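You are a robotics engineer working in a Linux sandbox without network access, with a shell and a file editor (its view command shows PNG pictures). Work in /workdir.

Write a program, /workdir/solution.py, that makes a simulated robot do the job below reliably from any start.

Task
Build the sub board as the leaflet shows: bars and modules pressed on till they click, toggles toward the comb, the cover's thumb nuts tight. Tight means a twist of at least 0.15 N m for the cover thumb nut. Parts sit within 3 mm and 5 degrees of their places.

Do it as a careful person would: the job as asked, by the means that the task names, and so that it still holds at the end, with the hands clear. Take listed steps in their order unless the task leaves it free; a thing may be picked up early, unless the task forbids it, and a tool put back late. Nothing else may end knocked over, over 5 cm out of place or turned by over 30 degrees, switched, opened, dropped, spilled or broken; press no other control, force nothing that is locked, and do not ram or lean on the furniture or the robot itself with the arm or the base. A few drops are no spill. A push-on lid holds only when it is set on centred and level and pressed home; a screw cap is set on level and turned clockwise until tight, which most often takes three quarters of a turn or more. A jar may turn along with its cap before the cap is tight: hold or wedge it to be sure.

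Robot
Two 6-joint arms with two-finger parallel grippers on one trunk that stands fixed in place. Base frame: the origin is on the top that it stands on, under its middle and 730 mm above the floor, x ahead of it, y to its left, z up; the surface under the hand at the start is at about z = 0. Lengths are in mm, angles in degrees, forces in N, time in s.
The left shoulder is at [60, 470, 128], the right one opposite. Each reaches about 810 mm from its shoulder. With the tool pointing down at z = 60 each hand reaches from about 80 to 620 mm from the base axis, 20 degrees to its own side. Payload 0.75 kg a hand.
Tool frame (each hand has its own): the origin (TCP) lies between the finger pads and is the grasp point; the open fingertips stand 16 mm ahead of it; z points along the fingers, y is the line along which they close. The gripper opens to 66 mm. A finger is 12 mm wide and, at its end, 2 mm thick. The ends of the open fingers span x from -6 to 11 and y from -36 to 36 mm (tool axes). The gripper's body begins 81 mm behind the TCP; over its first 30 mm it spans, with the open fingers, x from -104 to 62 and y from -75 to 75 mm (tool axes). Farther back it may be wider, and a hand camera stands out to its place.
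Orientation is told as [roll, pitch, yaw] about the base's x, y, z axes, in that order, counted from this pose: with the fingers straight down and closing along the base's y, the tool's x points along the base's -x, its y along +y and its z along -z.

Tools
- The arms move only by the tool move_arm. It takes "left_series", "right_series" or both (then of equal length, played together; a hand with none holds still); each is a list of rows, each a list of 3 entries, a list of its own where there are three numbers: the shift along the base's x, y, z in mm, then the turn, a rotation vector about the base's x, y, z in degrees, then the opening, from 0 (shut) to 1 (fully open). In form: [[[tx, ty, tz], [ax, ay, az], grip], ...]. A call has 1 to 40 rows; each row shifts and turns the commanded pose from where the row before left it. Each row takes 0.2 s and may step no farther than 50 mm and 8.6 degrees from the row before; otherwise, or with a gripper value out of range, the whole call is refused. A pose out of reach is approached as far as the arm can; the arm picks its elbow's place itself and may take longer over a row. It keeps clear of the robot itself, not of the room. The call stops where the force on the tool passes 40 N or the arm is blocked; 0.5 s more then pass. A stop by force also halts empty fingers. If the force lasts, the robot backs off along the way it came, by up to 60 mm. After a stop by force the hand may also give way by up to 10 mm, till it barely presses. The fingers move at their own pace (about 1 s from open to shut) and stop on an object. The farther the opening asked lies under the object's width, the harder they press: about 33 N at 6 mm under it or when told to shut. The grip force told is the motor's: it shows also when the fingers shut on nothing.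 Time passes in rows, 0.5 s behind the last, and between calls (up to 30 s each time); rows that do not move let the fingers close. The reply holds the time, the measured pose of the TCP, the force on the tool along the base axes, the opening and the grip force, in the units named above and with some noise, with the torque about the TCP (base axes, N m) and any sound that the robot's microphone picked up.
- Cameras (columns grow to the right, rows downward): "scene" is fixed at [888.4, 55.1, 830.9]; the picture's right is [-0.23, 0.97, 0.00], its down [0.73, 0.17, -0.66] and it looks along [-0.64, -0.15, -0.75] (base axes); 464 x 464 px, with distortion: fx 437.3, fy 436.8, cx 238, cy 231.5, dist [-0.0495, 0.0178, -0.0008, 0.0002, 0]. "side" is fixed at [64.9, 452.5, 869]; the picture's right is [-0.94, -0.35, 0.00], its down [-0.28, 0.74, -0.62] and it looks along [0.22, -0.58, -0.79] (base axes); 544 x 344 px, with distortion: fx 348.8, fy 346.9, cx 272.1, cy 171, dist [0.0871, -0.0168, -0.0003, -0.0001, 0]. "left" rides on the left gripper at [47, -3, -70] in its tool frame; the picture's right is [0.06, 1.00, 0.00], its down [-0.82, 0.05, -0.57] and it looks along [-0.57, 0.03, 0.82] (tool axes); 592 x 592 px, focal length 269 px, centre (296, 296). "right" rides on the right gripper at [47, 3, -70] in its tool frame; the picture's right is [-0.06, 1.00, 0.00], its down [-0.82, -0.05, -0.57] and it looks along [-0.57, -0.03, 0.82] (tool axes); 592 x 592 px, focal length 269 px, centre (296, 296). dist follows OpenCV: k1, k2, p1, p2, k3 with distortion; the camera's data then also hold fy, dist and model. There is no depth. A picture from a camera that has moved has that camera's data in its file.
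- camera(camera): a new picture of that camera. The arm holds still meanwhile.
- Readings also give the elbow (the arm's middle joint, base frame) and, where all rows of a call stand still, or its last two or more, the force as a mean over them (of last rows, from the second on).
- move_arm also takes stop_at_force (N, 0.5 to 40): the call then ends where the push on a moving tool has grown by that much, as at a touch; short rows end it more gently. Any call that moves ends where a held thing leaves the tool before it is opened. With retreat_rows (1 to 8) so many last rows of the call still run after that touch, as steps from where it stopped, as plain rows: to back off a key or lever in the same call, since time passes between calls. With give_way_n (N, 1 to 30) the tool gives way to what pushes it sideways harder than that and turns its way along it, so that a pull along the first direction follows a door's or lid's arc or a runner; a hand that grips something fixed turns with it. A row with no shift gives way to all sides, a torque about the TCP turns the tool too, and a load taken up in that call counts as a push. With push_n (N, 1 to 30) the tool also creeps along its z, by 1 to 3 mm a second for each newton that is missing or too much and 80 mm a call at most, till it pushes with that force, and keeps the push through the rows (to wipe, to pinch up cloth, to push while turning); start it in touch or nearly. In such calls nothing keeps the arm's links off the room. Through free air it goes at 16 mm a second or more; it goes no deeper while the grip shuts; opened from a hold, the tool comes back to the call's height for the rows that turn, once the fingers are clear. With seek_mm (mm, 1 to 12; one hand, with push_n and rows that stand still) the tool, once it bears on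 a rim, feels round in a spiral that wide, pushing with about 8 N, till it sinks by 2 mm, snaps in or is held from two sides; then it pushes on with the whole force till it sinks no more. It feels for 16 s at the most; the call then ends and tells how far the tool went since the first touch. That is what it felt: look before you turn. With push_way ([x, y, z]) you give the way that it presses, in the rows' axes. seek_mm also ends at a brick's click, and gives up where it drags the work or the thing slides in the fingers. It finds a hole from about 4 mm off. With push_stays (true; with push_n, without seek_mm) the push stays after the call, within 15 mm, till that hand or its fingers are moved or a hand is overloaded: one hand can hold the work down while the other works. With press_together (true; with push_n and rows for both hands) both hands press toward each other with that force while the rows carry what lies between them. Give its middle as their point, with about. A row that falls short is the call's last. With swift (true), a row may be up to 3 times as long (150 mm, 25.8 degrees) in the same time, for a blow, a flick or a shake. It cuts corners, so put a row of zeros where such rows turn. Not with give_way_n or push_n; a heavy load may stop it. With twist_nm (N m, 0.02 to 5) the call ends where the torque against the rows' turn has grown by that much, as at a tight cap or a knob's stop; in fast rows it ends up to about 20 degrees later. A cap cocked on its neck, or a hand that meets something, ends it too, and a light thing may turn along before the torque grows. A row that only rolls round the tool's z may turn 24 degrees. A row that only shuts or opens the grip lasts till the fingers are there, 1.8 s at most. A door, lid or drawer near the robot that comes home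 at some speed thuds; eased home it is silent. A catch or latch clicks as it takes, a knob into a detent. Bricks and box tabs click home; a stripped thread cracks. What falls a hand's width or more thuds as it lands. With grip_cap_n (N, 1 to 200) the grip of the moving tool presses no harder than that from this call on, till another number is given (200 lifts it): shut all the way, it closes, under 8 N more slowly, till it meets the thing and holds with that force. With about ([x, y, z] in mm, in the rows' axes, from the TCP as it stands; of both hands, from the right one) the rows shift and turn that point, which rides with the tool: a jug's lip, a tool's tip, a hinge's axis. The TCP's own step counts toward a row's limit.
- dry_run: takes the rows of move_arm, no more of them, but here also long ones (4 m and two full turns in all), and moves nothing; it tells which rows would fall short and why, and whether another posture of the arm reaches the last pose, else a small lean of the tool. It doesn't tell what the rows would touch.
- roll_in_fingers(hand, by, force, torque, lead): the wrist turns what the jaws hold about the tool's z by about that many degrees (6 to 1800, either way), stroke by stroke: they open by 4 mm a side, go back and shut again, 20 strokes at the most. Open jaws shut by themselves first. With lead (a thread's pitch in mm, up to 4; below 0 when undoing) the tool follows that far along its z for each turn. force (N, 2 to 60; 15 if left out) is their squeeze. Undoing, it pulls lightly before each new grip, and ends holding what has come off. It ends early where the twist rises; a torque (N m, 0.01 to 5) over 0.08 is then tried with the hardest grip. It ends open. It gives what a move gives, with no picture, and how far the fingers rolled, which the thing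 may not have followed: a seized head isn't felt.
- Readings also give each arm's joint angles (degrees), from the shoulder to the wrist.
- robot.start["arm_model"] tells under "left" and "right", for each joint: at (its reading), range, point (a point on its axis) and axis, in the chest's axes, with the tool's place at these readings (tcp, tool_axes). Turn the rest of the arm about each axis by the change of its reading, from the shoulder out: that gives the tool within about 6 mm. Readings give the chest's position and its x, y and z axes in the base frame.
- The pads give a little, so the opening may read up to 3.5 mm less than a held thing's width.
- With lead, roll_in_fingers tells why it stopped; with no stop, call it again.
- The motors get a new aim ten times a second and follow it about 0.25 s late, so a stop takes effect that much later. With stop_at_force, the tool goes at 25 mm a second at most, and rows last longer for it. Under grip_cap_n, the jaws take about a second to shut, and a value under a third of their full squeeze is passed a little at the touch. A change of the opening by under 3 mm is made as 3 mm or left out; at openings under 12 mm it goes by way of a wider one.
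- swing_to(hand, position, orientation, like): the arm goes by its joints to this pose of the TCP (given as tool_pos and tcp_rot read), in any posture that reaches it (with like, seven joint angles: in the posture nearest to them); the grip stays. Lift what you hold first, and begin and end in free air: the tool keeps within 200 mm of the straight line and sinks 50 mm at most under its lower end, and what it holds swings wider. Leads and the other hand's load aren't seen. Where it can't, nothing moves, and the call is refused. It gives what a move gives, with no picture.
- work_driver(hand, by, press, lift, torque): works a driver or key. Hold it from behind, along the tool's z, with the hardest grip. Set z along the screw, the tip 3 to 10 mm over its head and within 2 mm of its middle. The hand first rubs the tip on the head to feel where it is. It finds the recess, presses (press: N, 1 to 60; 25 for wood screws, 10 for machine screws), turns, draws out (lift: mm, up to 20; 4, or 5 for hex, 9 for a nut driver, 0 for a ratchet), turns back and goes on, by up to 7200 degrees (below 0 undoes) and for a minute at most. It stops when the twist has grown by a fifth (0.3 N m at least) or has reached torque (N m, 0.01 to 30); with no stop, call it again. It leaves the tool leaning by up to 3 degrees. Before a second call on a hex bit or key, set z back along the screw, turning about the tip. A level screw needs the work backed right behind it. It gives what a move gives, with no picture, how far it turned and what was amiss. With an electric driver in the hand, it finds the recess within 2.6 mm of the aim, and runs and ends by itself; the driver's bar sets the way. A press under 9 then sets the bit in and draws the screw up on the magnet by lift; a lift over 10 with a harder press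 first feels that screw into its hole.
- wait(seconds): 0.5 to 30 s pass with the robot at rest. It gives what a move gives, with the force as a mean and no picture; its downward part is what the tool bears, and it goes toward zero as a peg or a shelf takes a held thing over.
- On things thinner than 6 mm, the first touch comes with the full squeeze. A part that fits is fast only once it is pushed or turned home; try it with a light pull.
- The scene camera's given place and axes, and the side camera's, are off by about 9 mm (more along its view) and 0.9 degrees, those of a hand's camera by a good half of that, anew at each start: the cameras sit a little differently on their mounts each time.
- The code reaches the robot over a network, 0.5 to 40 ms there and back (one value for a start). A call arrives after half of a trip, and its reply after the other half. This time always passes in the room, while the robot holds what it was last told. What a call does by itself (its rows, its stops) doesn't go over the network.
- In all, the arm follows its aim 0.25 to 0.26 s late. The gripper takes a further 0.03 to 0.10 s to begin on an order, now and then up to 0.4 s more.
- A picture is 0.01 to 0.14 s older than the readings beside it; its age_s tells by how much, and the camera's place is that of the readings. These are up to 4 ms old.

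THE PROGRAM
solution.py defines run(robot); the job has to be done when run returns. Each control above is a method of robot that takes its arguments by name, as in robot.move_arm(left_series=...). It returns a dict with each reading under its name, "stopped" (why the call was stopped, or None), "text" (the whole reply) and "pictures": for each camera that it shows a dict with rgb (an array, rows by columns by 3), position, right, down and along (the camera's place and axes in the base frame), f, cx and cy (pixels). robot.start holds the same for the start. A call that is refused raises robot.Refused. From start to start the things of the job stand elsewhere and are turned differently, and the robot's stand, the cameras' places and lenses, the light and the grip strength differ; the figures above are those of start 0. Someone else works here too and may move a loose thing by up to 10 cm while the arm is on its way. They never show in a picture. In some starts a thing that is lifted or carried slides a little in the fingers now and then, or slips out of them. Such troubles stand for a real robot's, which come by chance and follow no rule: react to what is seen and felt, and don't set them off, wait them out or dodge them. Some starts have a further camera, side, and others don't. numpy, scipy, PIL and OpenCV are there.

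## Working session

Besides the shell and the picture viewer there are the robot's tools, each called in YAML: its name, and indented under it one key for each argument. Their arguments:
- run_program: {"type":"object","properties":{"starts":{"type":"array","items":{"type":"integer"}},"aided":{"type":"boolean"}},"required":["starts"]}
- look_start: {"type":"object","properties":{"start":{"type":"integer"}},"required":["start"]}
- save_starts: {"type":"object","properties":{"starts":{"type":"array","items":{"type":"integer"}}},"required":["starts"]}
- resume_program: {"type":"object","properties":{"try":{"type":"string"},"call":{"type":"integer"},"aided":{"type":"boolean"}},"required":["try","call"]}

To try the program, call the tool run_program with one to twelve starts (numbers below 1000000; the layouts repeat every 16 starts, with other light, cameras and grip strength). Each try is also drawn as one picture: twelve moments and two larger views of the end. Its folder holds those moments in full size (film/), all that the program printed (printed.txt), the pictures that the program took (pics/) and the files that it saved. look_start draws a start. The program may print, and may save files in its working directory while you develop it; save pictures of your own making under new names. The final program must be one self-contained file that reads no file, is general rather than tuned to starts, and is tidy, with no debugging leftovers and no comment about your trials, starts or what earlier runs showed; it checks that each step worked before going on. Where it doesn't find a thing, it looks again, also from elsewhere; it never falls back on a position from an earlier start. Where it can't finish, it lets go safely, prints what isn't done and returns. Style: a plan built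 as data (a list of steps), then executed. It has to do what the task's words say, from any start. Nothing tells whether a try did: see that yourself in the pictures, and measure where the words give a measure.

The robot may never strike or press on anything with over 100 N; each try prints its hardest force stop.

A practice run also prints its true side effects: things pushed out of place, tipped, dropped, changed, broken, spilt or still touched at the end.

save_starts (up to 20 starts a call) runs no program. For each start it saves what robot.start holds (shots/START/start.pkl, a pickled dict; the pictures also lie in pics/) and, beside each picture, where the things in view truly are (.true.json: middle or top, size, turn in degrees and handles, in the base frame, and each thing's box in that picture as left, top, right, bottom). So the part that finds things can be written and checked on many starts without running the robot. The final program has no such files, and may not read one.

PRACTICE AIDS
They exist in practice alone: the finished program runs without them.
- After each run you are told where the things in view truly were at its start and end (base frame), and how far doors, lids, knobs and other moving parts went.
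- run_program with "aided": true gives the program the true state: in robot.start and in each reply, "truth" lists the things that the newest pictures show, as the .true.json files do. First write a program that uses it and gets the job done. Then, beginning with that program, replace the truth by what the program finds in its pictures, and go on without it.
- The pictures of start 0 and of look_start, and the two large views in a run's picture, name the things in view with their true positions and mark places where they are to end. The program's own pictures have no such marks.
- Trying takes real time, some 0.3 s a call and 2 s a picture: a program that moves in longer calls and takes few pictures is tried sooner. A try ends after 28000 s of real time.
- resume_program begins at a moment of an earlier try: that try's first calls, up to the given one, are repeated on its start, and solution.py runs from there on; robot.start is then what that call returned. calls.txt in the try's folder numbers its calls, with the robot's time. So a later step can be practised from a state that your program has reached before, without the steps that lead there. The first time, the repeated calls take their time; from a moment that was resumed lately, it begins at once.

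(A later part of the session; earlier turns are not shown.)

```bash
cd /workdir/dev; cat src/60_bench* src/65_hands* src/70_job*; cat debug.py hooks.py build.sh lib.py
```

```text
# ----------------------------------------------------------------------------------------------
# The bench: both arms, and what is known of the things between them
# ----------------------------------------------------------------------------------------------
class Trouble(Exception):
    pass


def upright(x, y, z, yaw=0.0, pitch=0.0):
    return pose((x, y, z), turn(yaw * Z) @ turn(pitch * Y) @ FINGERS_DOWN)


PARKING = {'left': upright(260, 400, 260), 'right': upright(300, -480, 260)}
SURVEY = {'left': [(250, 70, -30), (300, 210, 0), (470, 170, 0)],
          'right': [(260, -120, 0), (440, -80, 0), (400, -360, 0), (200, -480, 0), (160, -260, 0)]}
SWEEP = [(240, -290), (220, -490), (150, -330), (150, -130), (440, -200), (440, -20), (400, -440), (450, 180),
         (300, 200), (140, 120), (290, -90), (320, 370)]
SIGHT = unit((-0.2, 0, 1))
TALLEST = 95


class Bench:
    def __init__(self, robot, parts):
        self.robot, self.parts = robot, parts
        self.leaflet = LEAFLET.moved(LEAFLET.frame)
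        base = self.place_overview(robot.start['pictures']['scene'])
        self.arms = {side: Arm(robot, side, base) for side in ('left', 'right')}
        self.table, self.stand = Body('table', TABLE, base), Body('stand', STAND, base)
        for arm in self.arms.values():
            arm.restate_command()

    def nested(self):
        return [part.moved(part.nest) for part in self.parts if part.nest is not None]

    def place_overview(self, picture):
        """Finds the kit in the fixed camera's picture. Gives the robot's base in the kit's frame."""
        given = pose(picture['position'], np.c_[picture['right'], picture['down'], picture['along']])
        view, marks = View(picture, given), [CASE, BOARD] + self.nested()
        spread, fits = doubt((9, 9, 16), 0.9, given[:3, :3]), []
        for shift in (0, -45, 45, -90, 90):
            view.frame = shifted(given, shift * Y)
            fits.append((fit_camera(view, marks, marks, spread + doubt((8, 16, 0), 0), 3000, 4).score, view.frame))
        self.overview = max(fits, key=lambda fit: fit[0])[1]
        centre = pose((CASE_X, CASE_Y, BOARD_TOP))
        lever = np.eye(6)
        lever[:3, 3:] = RAD * np.cross(np.eye(3), centre[:3, 3] - given[:3, 3]).T
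        slide = doubt((10, 60, 0), (0, 0, 0.5))
        step = slide @ np.linalg.solve(slide + lever @ spread @ lever.T,
                                       offset(self.overview @ inverse(given) @ centre, centre))
        return nudged(centre, step) @ inverse(centre)

    def bodies(self, *without):
        parts = [part for part in self.parts if part.frame is not None and part not in without]
        return [CASE, BOARD, self.leaflet, self.stand] + parts

    def relief(self, *without):
        return Relief(self.bodies(*without, *(arm.held for arm in self.arms.values())))

    def use(self, arm):
        """Clears the other arm out of the way."""
        for other in self.arms.values():
            if other is not arm:
                self.park(other)

    def travel(self, arm, goal):
        """Takes the arm through the air to the tool frame goal."""
        load = None if arm.held is None else carry(arm.in_hand, arm.held.shape.points[::3])
        far = np.linalg.norm((goal - arm.tool())[:2, 3]) > 90
        relief = self.relief()
        if far:
            np.maximum(relief.heights, TALLEST, out=relief.heights)
        gap, legs = air_way(arm, arm.calibration.joints(goal), relief, load)
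        dbg('travel', arm.side, gap, goal[:3, 3]) if gap < 22 else None
        through = not legs or arm.follow(legs)
        if through and arm.guessing:
            arm.restate_command()
        return through

    def park(self, arm):
        if not arm.parked:
            self.travel(arm, PARKING[arm.side])
            arm.parked = True

    def viewpoint(self, arm, point, distance, yaw=None, earlier=()):
        """A tool frame from which the camera looks down on the point, unlike the earlier views."""
        outward = unit((point - carry(arm.calibration.base_frame(), arm.shoulder)) * (1, 1, 0))
        axes = np.array([turn(lean * np.cross(outward, Z)) @ turn(degrees * Z) @ FINGERS_DOWN
                         for lean in range(-10, 41, 5) for degrees in (range(0, 360, 30) if yaw is None else [yaw])])
        sights = axes @ SIGHT
        tools = pose(point - distance * sights - axes @ arm.mount[:3, 3], axes)
        joints = arm.calibration.rough_joints(tools)
        room = joint_room(joints)
        cost = (angle(sights, -Z) / 20) ** 2 + 6 * np.exp(-room / 8) + np.abs(joints - arm.joints).max(1) / 100
        for camera in earlier:
            cost += 4 * np.exp(-angle(sights, point - camera[:3, 3]) / 18) + np.exp(-angle(axes[..., 1], camera[:3, 0]) / 40)
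        cost[(room < 4) | (self.relief().hand_gap(tools, FULL_OPENING, (12, 12, 24)) < 12)] = np.inf
        return tools[cost.argmin()] if np.isfinite(cost.min()) else None

    def look(self, arm):
        """A view from where the arm is, placed by the kit and by what is seated in it."""
        view = arm.picture()
        if arm.held is not None:
            arm.held.frame = arm.tool() @ arm.in_hand
        marks = [CASE, BOARD] + [part for part in self.parts if part.seated]
        arm.locate(view, marks, self.bodies() + [self.table])
        return view

    def look_at(self, arm, point, distance, yaw=None, earlier=()):
        """A list that holds a view of the point, or none where the arm cannot get one."""
        tool = self.viewpoint(arm, np.array(point, float), distance, yaw, earlier)
        if tool is None:
            return []
        self.use(arm)
        self.travel(arm, tool)
        return [self.look(arm)]

    def survey(self):
        """Calibrates both arms and finds the parts."""
        views, nested = [], self.nested()
        for side, arm in self.arms.items():
            other = self.arms['left' if side == 'right' else 'right']
            if abs(other.tool()[1, 3]) < 300:
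                self.park(other)
            for number, (x, y, yaw) in enumerate(SURVEY[side]):
                tool = self.viewpoint(arm, np.array([x, y, BOARD_TOP], float), 270, yaw)
                if tool is None:
                    continue
                self.travel(arm, tool)
                if number == 0:
                    arm.find_mount([(View(self.robot.start['pictures'][side], None), FULL_OPENING),
                                    (arm.picture(), arm.opening)])
                views.append(arm.picture())
                arm.locate(views[-1], [CASE, BOARD] + nested, [CASE, BOARD] + nested)
        base = self.arms['right'].calibration.base_frame()
        self.table, self.stand = self.table.moved(base), self.stand.moved(base)
        search_all(self.parts, [view for view in views if view.located], self.bodies() + [self.table])

    def examine(self, part, views):
        """Fits the part anew to the views, or looks about in the last one. Tells whether it is there."""
        scene, relief = self.bodies(part) + [self.table], self.relief(part)
        evidence = [Evidence(view, scene) for view in views]
        finds = [confirm(part, frame, evidence, scene, relief, doubt(2.5, 5))
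                 for frame in look_alikes(part, relief)]
        find = max(finds, key=lambda find: find.worth)
        right, area = evidence[-1].likeness(skin_of(part.shape), find.frame[None])
        dbg('examine', part.name, [(round(f.fill, 2), round(f.fit.score, 2)) for f in finds], right / (area + 1e-9), offset(find.frame, part.frame))
        if find.worth < BELIEVED - 0.2 or right[0] < -0.2 * area[0]:
            del views[:-1]
            find = search(part, evidence[-1:], scene, relief, part.middle(), 130)
            dbg('local search', find and (find.fill, find.fit.score, carry(find.frame, part.shape.middle)))
        part.last_seen = part.middle()
        part.frame = find and find.frame
        return find is not None

    def seek(self, part):
        """Looks for a part whose place is unknown: where it was last, then all over, nearer each time."""
        places = [] if part.last_seen is None else [(*part.last_seen[:2], distance) for distance in (190, 280)]
        places += [(x, y, distance) for distance in (200, 290) for x, y in SWEEP]
        for x, y, distance in places:
            arm = self.arms['left' if y > 20 else 'right']
            if arm.grip < 1:
                arm.set_opening(FULL_OPENING)
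            views = self.look_at(arm, (x, y, BOARD_TOP), distance)
            views += self.look_at(arm, (x, y, BOARD_TOP), distance, earlier=[view.frame for view in views])
            search_all([other for other in self.parts if other.frame is None], views, self.bodies() + [self.table])
            dbg('seek', part.name, x, y, part.frame is not None)
            if part.frame is not None:
                return
        raise Trouble('it is nowhere to be seen')

    def check_hand(self, arm, view, spread):
        """Fits the held part to the view, and so learns how it sits in the fingers."""
        part, tool = arm.held, view.frame @ inverse(arm.mount)
        frame, fit = fit_body([view], part.moved(tool @ arm.in_hand), self.bodies(part) + [self.table],
                              doubt(*spread, tool[:3, :3]), 1500)
        dbg('in hand', part.name, fit.score, fit.support, offset(inverse(tool) @ frame, arm.in_hand), np.sqrt(np.diag(fit.spread)))
        if fit.score > 0.35:
            arm.in_hand = inverse(tool) @ frame
        part.frame = arm.tool() @ arm.in_hand
        return fit.score > 0.35
# ----------------------------------------------------------------------------------------------
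# Taking a part up and setting it down
# ----------------------------------------------------------------------------------------------
FIRST_GRIP = ((1.5, 0.4, 1.5), (1.0, 4.0, 1.0))
SAME_GRIP = ((1.2, 0.2, 1.2), (0.5, 2.5, 0.5))
LOOSE_GRIP = ((5, 0.5, 5), (1.0, 12.0, 1.0))


def hover_over(relief, tool):
    """The lowest frame above tool at which the open hand is well clear."""
    frames = shifted(tool, np.arange(30, 150, 5.0)[:, None] * Z)
    return frames[np.argmax(relief.hand_gap(frames, FULL_OPENING, (12, 12, 24)) > 8)]


def widest_opening(relief, tool, width):
    """How far the fingers may be open about a part of this width at the tool frame."""
    openings = np.minimum(width + 2 * np.array([11, 8, 6, APPROACH_GAP - 1, 2.5]), FULL_OPENING)
    free = relief.hand_gap(np.array([tool] * len(openings)), openings) > 0
    return openings[np.argmax(free) if free.any() else -2]


def centred(in_hand, pinch):
    """How a part sits once the fingers have squared it up between them."""
    point, axis = carry(in_hand, pinch.point), in_hand[:3, :3] @ pinch.axis
    axes = swing(axis, np.sign(axis[1]) * Y) @ in_hand[:3, :3]
    return pose(point * (1, 0, 1) - axes @ pinch.point, axes)


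def approach(bench, part, leg):
    """Looks closely at the part and brings the open hand over it. Tells whether it lies as the leg expects."""
    arm, planned = leg.arm, part.frame
    bench.use(arm)
    if arm.grip < 1:
        arm.set_opening(FULL_OPENING)
    hover = hover_over(bench.relief(), part.frame @ leg.grasp)
    views = bench.look_at(arm, part.middle(), 130 + part.shape.radius, earlier=[hover @ arm.mount])
    bench.travel(arm, hover)
    views.append(bench.look(arm))
    return bench.examine(part, views) and difference(part.kind, part.frame[None], planned)[0] < 8


def pick(bench, part, leg):
    """Grips the part and lifts it. Tells whether it is in the hand."""
    arm, grasp = leg.arm, part.frame @ leg.grasp
    hover = hover_over(bench.relief(), grasp)
    arm.set_opening(widest_opening(bench.relief(part), grasp, leg.pinch.width))
    arm.move(shifted(grasp, 18 * Z), 15)
    arm.move(grasp, 8, touch=True)
    dbg('descent', arm.miss(grasp), arm.force)
    if arm.miss(grasp)[2] > -4:
        arm.learn(np.ones(6, bool), 0.15)
        arm.settle(grasp, 1.3, 3)
        before = arm.tool()
        arm.set_opening(0)
        dbg('grip', arm.opening, leg.pinch.width, arm.miss(grasp), offset(arm.tool(), before))
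        if abs(arm.opening + 1 - leg.pinch.width) < 4:
            arm.held, arm.in_hand = part, centred(inverse(arm.tool()) @ part.frame, leg.pinch)
        else:
            arm.set_opening(widest_opening(bench.relief(part), grasp, max(arm.opening, leg.pinch.width)))
    arm.move(hover, 12)
    return arm.held is not None and still_held(bench, arm, FIRST_GRIP)


def let_go(bench, arm):
    """Opens the fingers about the held part and rises."""
    part, tool = arm.held, arm.tool()
    arm.move(tool, 6, touch=True)
    arm.set_opening(widest_opening(bench.relief(part), tool, arm.opening + 1))
    arm.held, part.frame = None, tool @ arm.in_hand
    arm.move(hover_over(bench.relief(), tool), 12)


def still_held(bench, arm, spread=SAME_GRIP):
    """Looks at the held part anew. Where it has left the fingers, its place becomes unknown."""
    part = arm.held
    if arm.opening > 3:
        view = bench.look(arm)
        if not bench.check_hand(arm, view, spread):
            bench.check_hand(arm, view, LOOSE_GRIP)
        return True
    part.last_seen, part.frame, arm.held = arm.tool()[:3, 3], None, None
    return False


def set_down(bench, arm, target):
    """Stands the held part at target."""
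    bench.travel(arm, shifted(target @ inverse(arm.in_hand), 30 * Z))
    if not still_held(bench, arm):
        return
    part, tool = arm.held, target @ inverse(arm.in_hand)
    arm.move(shifted(tool, 12 * Z), 10)
    for depth in (2.5, 5, 8):
        arm.move(shifted(tool, -depth * Z), 4, touch=True)
        dbg('set down', arm.miss(tool), arm.force)
        if arm.miss(tool)[2] > -0.7:
            break
    let_go(bench, arm)
    part.frame = target


# ----------------------------------------------------------------------------------------------
# Seating a part
# ----------------------------------------------------------------------------------------------
def line_up(arm, tool, point, height):
    """Brings the point of the tool straight over where it lies at the frame tool, by about this height."""
    goal = shifted(tool, height * Z)
    for attempt in range(7):
        miss = arm.miss(goal, point)
        if np.abs(miss[:2]).max() < 0.35 + 0.07 * attempt and np.abs(miss[3:]).max() < 0.7 and -4 < miss[2] < 2:
            break
        arm.move(shifted(goal, np.clip(-miss[2] - 1, -1, 2.5) * Z), 4)
    dbg('lined up', attempt, arm.miss(goal, point))


def press(arm, tool, point, newtons):
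    """Bears down in small steps, straight over the frame tool, till a click or this force."""
    arm.clicked = False
    for _ in range(14):
        if arm.clicked or arm.force[2] > newtons or arm.miss(tool, point)[2] > 5:
            break
        through = arm.bear(tool, point, 3.5)
        dbg('  bear', arm.miss(tool, point), arm.force, arm.commanded() - arm.joints, arm.clicked)
        if not through:
            break


def seat(bench, arm, goal, seating):
    """Lowers the held part into its seat, and presses it there. Tells whether it felt right."""
    def tool(height=0.0, shift=np.zeros(3)):
        return shifted(goal, height * Z + shift) @ inverse(arm.in_hand)

    part, aside = arm.held, seating.aside * Y
    bench.travel(arm, tool(seating.clear + 12, aside))
    if not still_held(bench, arm):
        return False
    if seating.aside:
        arm.settle(tool(seating.clear + 6, aside), 1.5, 2)
    arm.move(tool(seating.drop + 11, aside), 12)
    for shift in seating.shifts:
        if not still_held(bench, arm):
            return False
        point, shift = arm.in_hand[:3, 3], np.array([*shift, 0])
        line_up(arm, tool(0, shift), point, seating.drop + 3.5)
        arm.move(tool(seating.drop - 5, shift), 3, touch=True)
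        dbg('sunk', arm.miss(tool(), point), arm.force)
        if seating.drop > 7 and arm.miss(tool(), point)[2] > 2 - seating.drop:
            arm.move(tool(-1, shift), 6, touch=True)
            dbg('lowered', arm.miss(tool(), point), arm.force)
        press(arm, tool(0, shift), (0, 0, TIP), seating.force)
        still_held(bench, arm)
        dbg('by vision', offset(part.frame, goal))
        home = arm.clicked if seating.clicks else part.frame[2, 3] - goal[2, 3] < seating.slack
        if home:
            return True
        arm.move(tool(seating.drop + 9), 8)
    return False
# ----------------------------------------------------------------------------------------------
# The job, as the leaflet shows it
# ----------------------------------------------------------------------------------------------
MODULES = [('main switch', 2, 'red', ()), ('earth leakage breaker', 2, 'black', (-9,)),
           ('twenty five amp breaker', 1, 'yellow', (0,)), ('first twenty amp breaker', 1, 'blue', (0,)),
           ('second twenty amp breaker', 1, 'blue', (0,)), ('ten amp breaker', 1, 'orange', (0,)),
           ('six amp breaker', 1, 'green', (0,)), ('blank module', 1, None, ())]
module = functools.cache(module)


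def make_parts():
    parts = [Part(name, module(*looks), (x, y, BOARD_TOP)) for (name, *looks), (x, y, _) in zip(MODULES, MODULE_NESTS)]
    parts += [Part('sub board cover', cover(), (408, -373, BOARD_TOP)), Part('earth bar', bar('green')),
              Part('neutral bar', bar('blue')), Part('comb busbar', comb())]
    kind = entry()
    parts += [Part(f'cable entry {k}', kind) for k in range(3)]
    kind = nut()
    parts += [Part(f'cover thumb nut {k}', kind) for k in range(2)]
    return parts


Step = namedtuple('Step', 'name goal seating')
Seating = namedtuple('Seating', 'clear drop aside force clicks slack shifts')
ACROSS = [(0, 0), (0.6, 0), (-0.6, 0), (1.2, 0), (-1.2, 0)]
AROUND = [(0, 0), (0.7, 0.7), (-0.7, -0.7), (0.7, -0.7), (-0.7, 0.7), (0, 0)]


def make_plan():
    plan = [Step('cable entry', pose((376.6, CASE_Y + y, z)), Seating(30, WALL_TOP - z, 0, 10, False, 2.5, AROUND))
            for y, z in ((55, 24), (0, 26.8), (-55, 24))]
    plan += [Step(name, pose((CASE_X + 60, CASE_Y + y, FLOOR)), Seating(12, 4.6, 0, 32, True, 2, AROUND))
             for name, y in (('earth bar', 43), ('neutral bar', -43))]
    edge = CASE_Y + 5 * SLOT
    for name, poles, colour, _ in MODULES:
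        plan.append(Step(name.replace('first ', '').replace('second ', ''), pose((CASE_X, edge - SLOT * poles / 2, MODULE_FOOT)),
                         Seating(80, 5.2 if colour else 19.1, -3, 32, True, 2, ACROSS)))
        edge -= SLOT * poles
    plan.append(Step('comb busbar', pose((253.5, CASE_Y - SLOT, 60.7)), Seating(42, 9.8, 0, 12, False, 2.5, AROUND)))
    plan.append(Step('sub board cover', pose((CASE_X, CASE_Y, 47.5)), Seating(56, 11, 0, 8, False, 4, AROUND)))
    plan += [Step('cover thumb nut', pose((*stud, 90)), Seating(16, 7.5, 0, 5, False, 9, AROUND)) for stud in STUDS]
    return plan


def choose(bench, step, barred):
    """The part that the step calls for, and the first leg of its route; or another part that is in its way."""
    parts = [part for part in bench.parts if step.name in part.name and not part.seated]
    if all(part.frame is None for part in parts):
        bench.seek(parts[0])
    arms = list(bench.arms.values())
    routes = [(*plan_route(part, step.goal, arms, bench.relief(part), barred), part)
              for part in parts if part.frame is not None]
    leg, cost, part = min(routes, key=lambda route: route[1])
    if leg is None:
        others = [other for other in bench.parts if other.frame is not None and not other.seated and other is not part]
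        for other in sorted(others, key=lambda other: np.linalg.norm(other.middle() - part.middle()))[:3]:
            if plan_route(part, step.goal, arms, bench.relief(part, other))[0] is not None:
                leg, cost = plan_route(other, None, arms, bench.relief(other), barred)
                if leg is not None:
                    return other, leg
    return part, leg


def carry_out(bench, step):
    barred = []
    for _ in range(14):
        part, leg = choose(bench, step, barred)
        if leg is None:
            raise Trouble('there is no way to take hold of it')
        dbg('LEG', part.name, leg.arm.side, leg.pinch.point, leg.final, leg.target[:3, 3], angle((part.frame @ leg.grasp)[:3, 2], -Z))
        if not approach(bench, part, leg):
            continue
        tool = part.frame @ leg.grasp
        if not pick(bench, part, leg):
            barred.append((leg.arm.side, tool))
        elif not leg.final:
            set_down(bench, leg.arm, leg.target)
        elif seat(bench, leg.arm, leg.target, step.seating):
            if 'nut' in step.name:
                tighten(bench, leg.arm)
            else:
                let_go(bench, leg.arm)
            leg.arm.set_opening(FULL_OPENING)
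            views = [bench.look(leg.arm)]
            frame, fit = fit_body(views, part.moved(leg.target), bench.bodies(part), doubt(1.5, 2))
            dbg('RESULT', part.name, fit.score, offset(frame, leg.target), truth_of(part.name))
            part.frame, part.seated = frame, True
            return
        elif leg.arm.held is not None:
            raise Trouble('it does not go in')
    raise Trouble('it would not come to its place')


def tighten(bench, arm):
    for _ in range(3):
        reply = arm.call('roll_in_fingers', hand=arm.side, by=1800, force=15, torque=0.25, lead=1.0)
        dbg('roll', arm.tool()[:3, 3], said(reply))
        if reply['stopped']:
            break
    arm.assume_command()
    arm.grip = arm.opening / FULL_OPENING
    arm.held = None
    arm.move(shifted(arm.tool(), 40 * Z))


def run(robot):
    bench, plan = Bench(robot, make_parts()), make_plan()
    bench.survey()
    for step in plan:
        carry_out(bench, step)
        checkpoint(bench, step)
    for arm in bench.arms.values():
        bench.park(arm)

# ======================= DEV ONLY =======================
import pickle, traceback, time
np.set_printoptions(precision=2, suppress=True, linewidth=200)
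class Recorder:
    def __init__(s, robot):
        s._r = robot; s.start = robot.start; s.Refused = robot.Refused; s.log = [('start', {}, s._pack(robot.start))]
    def _pack(s, r):
        r = dict(r); r['pictures'] = {k: dict(p, rgb=cv2.imencode('.jpg', np.asarray(p['rgb']), [1, 98, cv2.IMWRITE_JPEG_SAMPLING_FACTOR, cv2.IMWRITE_JPEG_SAMPLING_FACTOR_444])[1]) for k, p in r.get('pictures', {}).items()}
        return r
    def __getattr__(s, name):
        def f(**kw):
            r = getattr(s._r, name)(**kw); s.log.append((name, kw, s._pack(r))); return r
        return f
REC = None
_LOG = []
def dbg(*a):
    _LOG.append(f'[{len(REC.log) - 1 if REC else 0}] ' + ' '.join(f'{x:.2f}' if isinstance(x, (float, np.floating)) else str(x) for x in a))
def run(robot):
    global REC
    REC = Recorder(robot); t = time.process_time()
    try: main(REC)
    except Exception: dbg(traceback.format_exc()); print(traceback.format_exc()[-600:])
    finally:
        dbg('cpu', time.process_time() - t); finish()
        pickle.dump(REC.log, open('replay.pkl', 'wb')); open('log.txt', 'w').write('\n'.join(_LOG) + '\n')
def said(r): return [l for l in r['text'].splitlines() if not l.startswith(('left','right','chest','time'))]
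def truth_of(name): return [(t['centre'],t['yaw'],t['tilt']) for t in REC.log[-1][2].get('truth',[]) if t['name'] in name and 195<t['centre'][0]<385 and -260<t['centre'][1]<70]
VIEWS=[]
_look=Bench.look
def _look2(b,arm):
    v=_look(b,arm); VIEWS.append((arm.held and arm.held.name,len(REC.log)-1,arm.side,v.frame,v.blinds,{p.name:p.frame for p in b.parts},arm.mount,v.located))
    if not v.located: dbg('NOT LOCATED')
    return v
Bench.look=_look2
_call=Arm.call
def _call2(a,control,**kw):
    r=_call(a,control,**kw); t=[l for l in said(r) if not l.startswith('stops so far')]
    if t and t!=['heard: snap'] and control!='roll_in_fingers': dbg('SAID',t)
    CMDS.append((len(REC.log)-1,a.side,a.command,a.joints,a.guessing))
    return r
Arm.call=_call2; CMDS=[]
STATES=[]
def checkpoint(b,step):
    STATES.append((len(REC.log)-1,step.name,pickle.dumps(({p.name:(p.frame,p.seated,p.last_seen) for p in b.parts},{s:(a.calibration.__dict__,a.lag.__dict__,{k:v for k,v in a.__dict__.items() if k not in('robot','calibration','lag','reply','held')}) for s,a in b.arms.items()},b.stand.frame))))
    dbg('CHECKPOINT',step.name)
def finish():
    pickle.dump(VIEWS,open('views.pkl','wb')); pickle.dump(STATES,open('states.pkl','wb')); pickle.dump(CMDS,open('cmds.pkl','wb'))
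#!/bin/bash
# build.sh [experiment.py]: dev build with recorder; build.sh final: the plain program
cd /workdir/dev
join() { first=1; for f in "$@"; do [ $first = 1 ] || printf '\n\n'; first=0; cat $f; done; }
if [ "$1" = final ]; then join src/*.py > ../solution.py
else (join src/*.py; echo; echo "main = globals().get('run')"; cat debug.py; [ -f hooks.py ] && cat hooks.py; [ -n "$1" ] && cat "$@") > ../solution.py; fi
cd ..; python3 -c "import solution" && wc -l solution.py
import sys,glob,pickle,os,time
for _f in sorted(glob.glob('/workdir/dev/src/*.py')): exec(compile(open(_f).read(),_f,'exec'))
np.set_printoptions(precision=2,suppress=True,linewidth=220)
_s=open('/workdir/dev/ba.py').read(); exec(_s[_s.index('def overlay'):_s.index('class Par')])
def start(n): return pickle.load(open(f'/workdir/shots/{n}/start.pkl','rb'))
def unpack(p): return dict(p,rgb=cv2.imdecode(p['rgb'],1))
def replay(d): return pickle.load(open(f'/workdir/runs/{d}/replay.pkl','rb'))
def rundir(pat): return os.path.basename(sorted(glob.glob(f'/workdir/runs/{pat}'))[-1])
def survey(n):
    """views of layout n"""
    d=rundir(f'01[12]_start{112+n}'); R=replay(d); out,base,mounts,bases=pickle.load(open(f'/workdir/runs/{d}/views.pkl','rb')); vs=[]
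    for side,i,frame,bl,loc,j in out:
        v=View(unpack(R[i][2]['pictures'][side]),frame,bl); v.side=side; v.name=f'{n}{side[0]}{len(vs)}'; v.located=loc; vs.append(v)
    return vs,bases,R
import re
def truth(n):
    txt=open('/workdir/truth_all.txt').read().split('== start ')[1:]; sh={2:-50,10:50,11:50,13:50}.get(n,0); out=[]
    for l in [t for t in txt if int(t.split()[0])==n][0].splitlines()[1:]:
        m=re.match(r'\s*(.*?) (\[.*?\]) (\[.*?\]) (\S+) (\S+) (\[.*?\])',l)
        out.append((m[1],np.array(eval(m[2]),float)-[0,sh,0],float(m[4]),float(m[5])))
    return out
def versus(name,shape,frame,T):
    c=carry(frame,shape.middle); ts=[t for t in T if t[0] in name]; t=min(ts,key=lambda t:np.linalg.norm(t[1]-c))
    return c-t[1],t[3],angle(frame[:3,2],Z),t[2],np.degrees(np.arctan2(-frame[1,1],-frame[0,1]))
def snaps(d):
    R=replay(d); out=[]
    for tag,i,side,frame,bl,F,*more in pickle.load(open(f'/workdir/runs/{d}/views.pkl','rb')):
        v=View(unpack(R[i][2]['pictures'][side]),frame,bl); v.name=str(i); v.tag=tag; v.i=i; v.F=F; v.side=side; v.more=more; out.append(v)
    return {v.i:v for v in out},R
def bodies_of(v):
    ps=make_parts()
    for p in ps: p.frame=v.F[p.name]
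    return [p for p in ps if p.frame is not None]
def track(d,side):
    R=replay(d); S=np.array([60,470 if side=='left' else -470,127.9])
    def rd(r): return pose(r[side+'_tool_pos'],Rotation.from_euler('xyz',r[side+'_tcp_rot'],degrees=True).as_matrix()@FINGERS_DOWN)
    cmd=rd(R[0][2]); out=[]
    for i,(name,kw,r) in enumerate(R):
        if name!='move_arm' or side+'_series' not in kw: continue
        if r['stopped']: break
        path=[solve_joints(S,cmd)]
        for t,a,g in kw[side+'_series']: cmd=nudged(cmd,np.r_[t,a]); path.append(solve_joints(S,cmd))
        q=solve_joints(S,rd(r)); out.append((i,np.array(path),q,np.r_[r[side+'_ft_force'],r[side+'_wrist_torque']],r['time'],gravity_load(S,q)))
    return out
def dbg(*a): pass
```

```bash
cd /workdir/dev; ./build.sh
```

```text
2033 solution.py
```

run_program:
  starts: [0,3]
  aided: true

```text
start 0: the program ran to its end; ended at 2167 s after 1140 calls; force stops 9, the hardest at 48 N; side effects: none; picture: runs/015_start0/film.png
truly, at the start (base frame, mm): comb busbar middle [426.0, -113.0, 30.0], turned -90.0 degrees; cable entry middle [149.0, -305.0, 12.0], turned -32.0 degrees; cable entry middle [243.0, -320.0, 27.0], turned 101.0 degrees; cable entry middle [226.0, -472.0, 27.0], turned -3.0 degrees; sub board cover middle [408.0, -373.0, 43.0], turned -90.0 degrees; main switch middle [484.0, 183.0, 33.0], turned -83.0 degrees; earth leakage breaker middle [408.0, 112.0, 55.0], turned -90.0 degrees; twenty five amp breaker middle [263.0, 152.0, 55.0], turned -90.0 degrees; twenty amp breaker middle [263.0, 277.0, 55.0], turned -90.0 degrees; twenty amp breaker middle [263.0, 87.0, 55.0], turned -90.0 degrees; ten amp breaker middle [408.0, 272.0, 55.0], turned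 -90.0 degrees; six amp breaker middle [263.0, 215.0, 55.0], turned -90.0 degrees; blank module middle [448.0, 37.0, 51.0], turned -90.0 degrees; earth bar middle [479.0, -207.0, 22.0], turned 37.0 degrees; neutral bar middle [474.0, -29.0, 22.0], turned -9.0 degrees; cover thumb nut middle [226.0, -560.0, 9.0], turned 144.0 degrees
truly, at the end (base frame, mm): comb busbar middle [242.0, -110.0, 71.0], turned -90.0 degrees; cable entry middle [377.0, -148.0, 35.0], turned -90.0 degrees; cable entry middle [377.0, -93.0, 38.0], turned 90.0 degrees; cable entry middle [376.0, -37.0, 35.0], turned 90.0 degrees; sub board cover middle [289.0, -91.0, 78.0], turned -90.0 degrees; main switch middle [287.0, -18.0, 62.0], turned -90.0 degrees; earth leakage breaker middle [288.0, -55.0, 62.0], turned -90.0 degrees; twenty five amp breaker middle [288.0, -82.0, 61.0], turned -90.0 degrees; twenty amp breaker middle [288.0, -118.0, 61.0], turned -90.0 degrees; twenty amp breaker middle [288.0, -100.0, 61.0], turned -90.0 degrees; ten amp breaker middle [288.0, -137.0, 61.0], turned -90.0 degrees; six amp breaker middle [289.0, -155.0, 61.0], turned -90.0 degrees; blank module middle [289.0, -173.0, 57.0], turned -90.0 degrees; earth bar middle [348.0, -49.0, 32.0], turned -89.0 degrees; neutral bar middle [348.0, -135.0, 32.0], turned 91.0 degrees; cover thumb nut middle [355.0, -192.0, 101.0], turned 34.0 degrees

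start 3: the program ran to its end; ended at 630 s after 422 calls; force stops 0; side effects: cu blue is still touched; picture: runs/015_start3/film.png
truly, at the start (base frame, mm): comb busbar middle [426.0, -113.0, 30.0], turned -90.0 degrees; cable entry middle [188.0, -376.0, 27.0], turned -172.0 degrees; cable entry middle [134.0, -292.0, 12.0], turned -88.0 degrees; cable entry middle [196.0, -483.0, 27.0], turned -45.0 degrees; sub board cover middle [408.0, -373.0, 43.0], turned -90.0 degrees; main switch middle [488.0, 203.0, 33.0], turned 19.0 degrees; earth leakage breaker middle [408.0, 112.0, 55.0], turned -90.0 degrees; twenty five amp breaker middle [263.0, 152.0, 55.0], turned -90.0 degrees; twenty amp breaker middle [263.0, 277.0, 55.0], turned -90.0 degrees; twenty amp breaker middle [263.0, 87.0, 55.0], turned -90.0 degrees; ten amp breaker middle [408.0, 272.0, 55.0], turned -90.0 degrees; six amp breaker middle [263.0, 215.0, 55.0], turned -90.0 degrees; blank module middle [448.0, 37.0, 51.0], turned -90.0 degrees; earth bar middle [475.0, -160.0, 22.0], turned 106.0 degrees; neutral bar middle [483.0, -70.0, 28.0], turned -90.0 degrees; cover thumb nut middle [130.0, -340.0, 9.0], turned 16.0 degrees
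truly, at the end (base frame, mm): comb busbar middle [426.0, -113.0, 30.0], turned -93.0 degrees; cable entry middle [377.0, -92.0, 38.0], turned -90.0 degrees; cable entry middle [377.0, -38.0, 35.0], turned -90.0 degrees; cable entry middle [377.0, -147.0, 35.0], turned 89.0 degrees; sub board cover middle [408.0, -373.0, 43.0], turned -90.0 degrees; main switch middle [488.0, 203.0, 33.0], turned 20.0 degrees; earth leakage breaker middle [408.0, 112.0, 55.0], turned -90.0 degrees; twenty five amp breaker middle [263.0, 152.0, 55.0], turned -90.0 degrees; twenty amp breaker middle [263.0, 277.0, 55.0], turned -90.0 degrees; twenty amp breaker middle [267.0, 87.0, 55.0], turned -89.0 degrees; ten amp breaker middle [408.0, 272.0, 55.0], turned -90.0 degrees; six amp breaker middle [263.0, 215.0, 55.0], turned -90.0 degrees; blank module middle [448.0, 37.0, 51.0], turned -90.0 degrees; earth bar middle [348.0, -49.0, 32.0], turned -90.0 degrees; neutral bar middle [348.0, -134.0, 47.0], turned 90.0 degrees; cover thumb nut middle [130.0, -340.0, 9.0], turned 16.0 degrees
Traceback (most recent call last):
  File "solution.py", line 2007, in run
    try: main(REC)
         ~~~~^^^^^
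  File "solution.py", line 1980, in run
    carry_out(bench, step)
    ~~~~~~~~~^^^^^^^^^^^^^
  File "solution.py", line 1960, in carry_out
    raise Trouble('it does not go in')
<run_path>.Trouble: it does not go in
```

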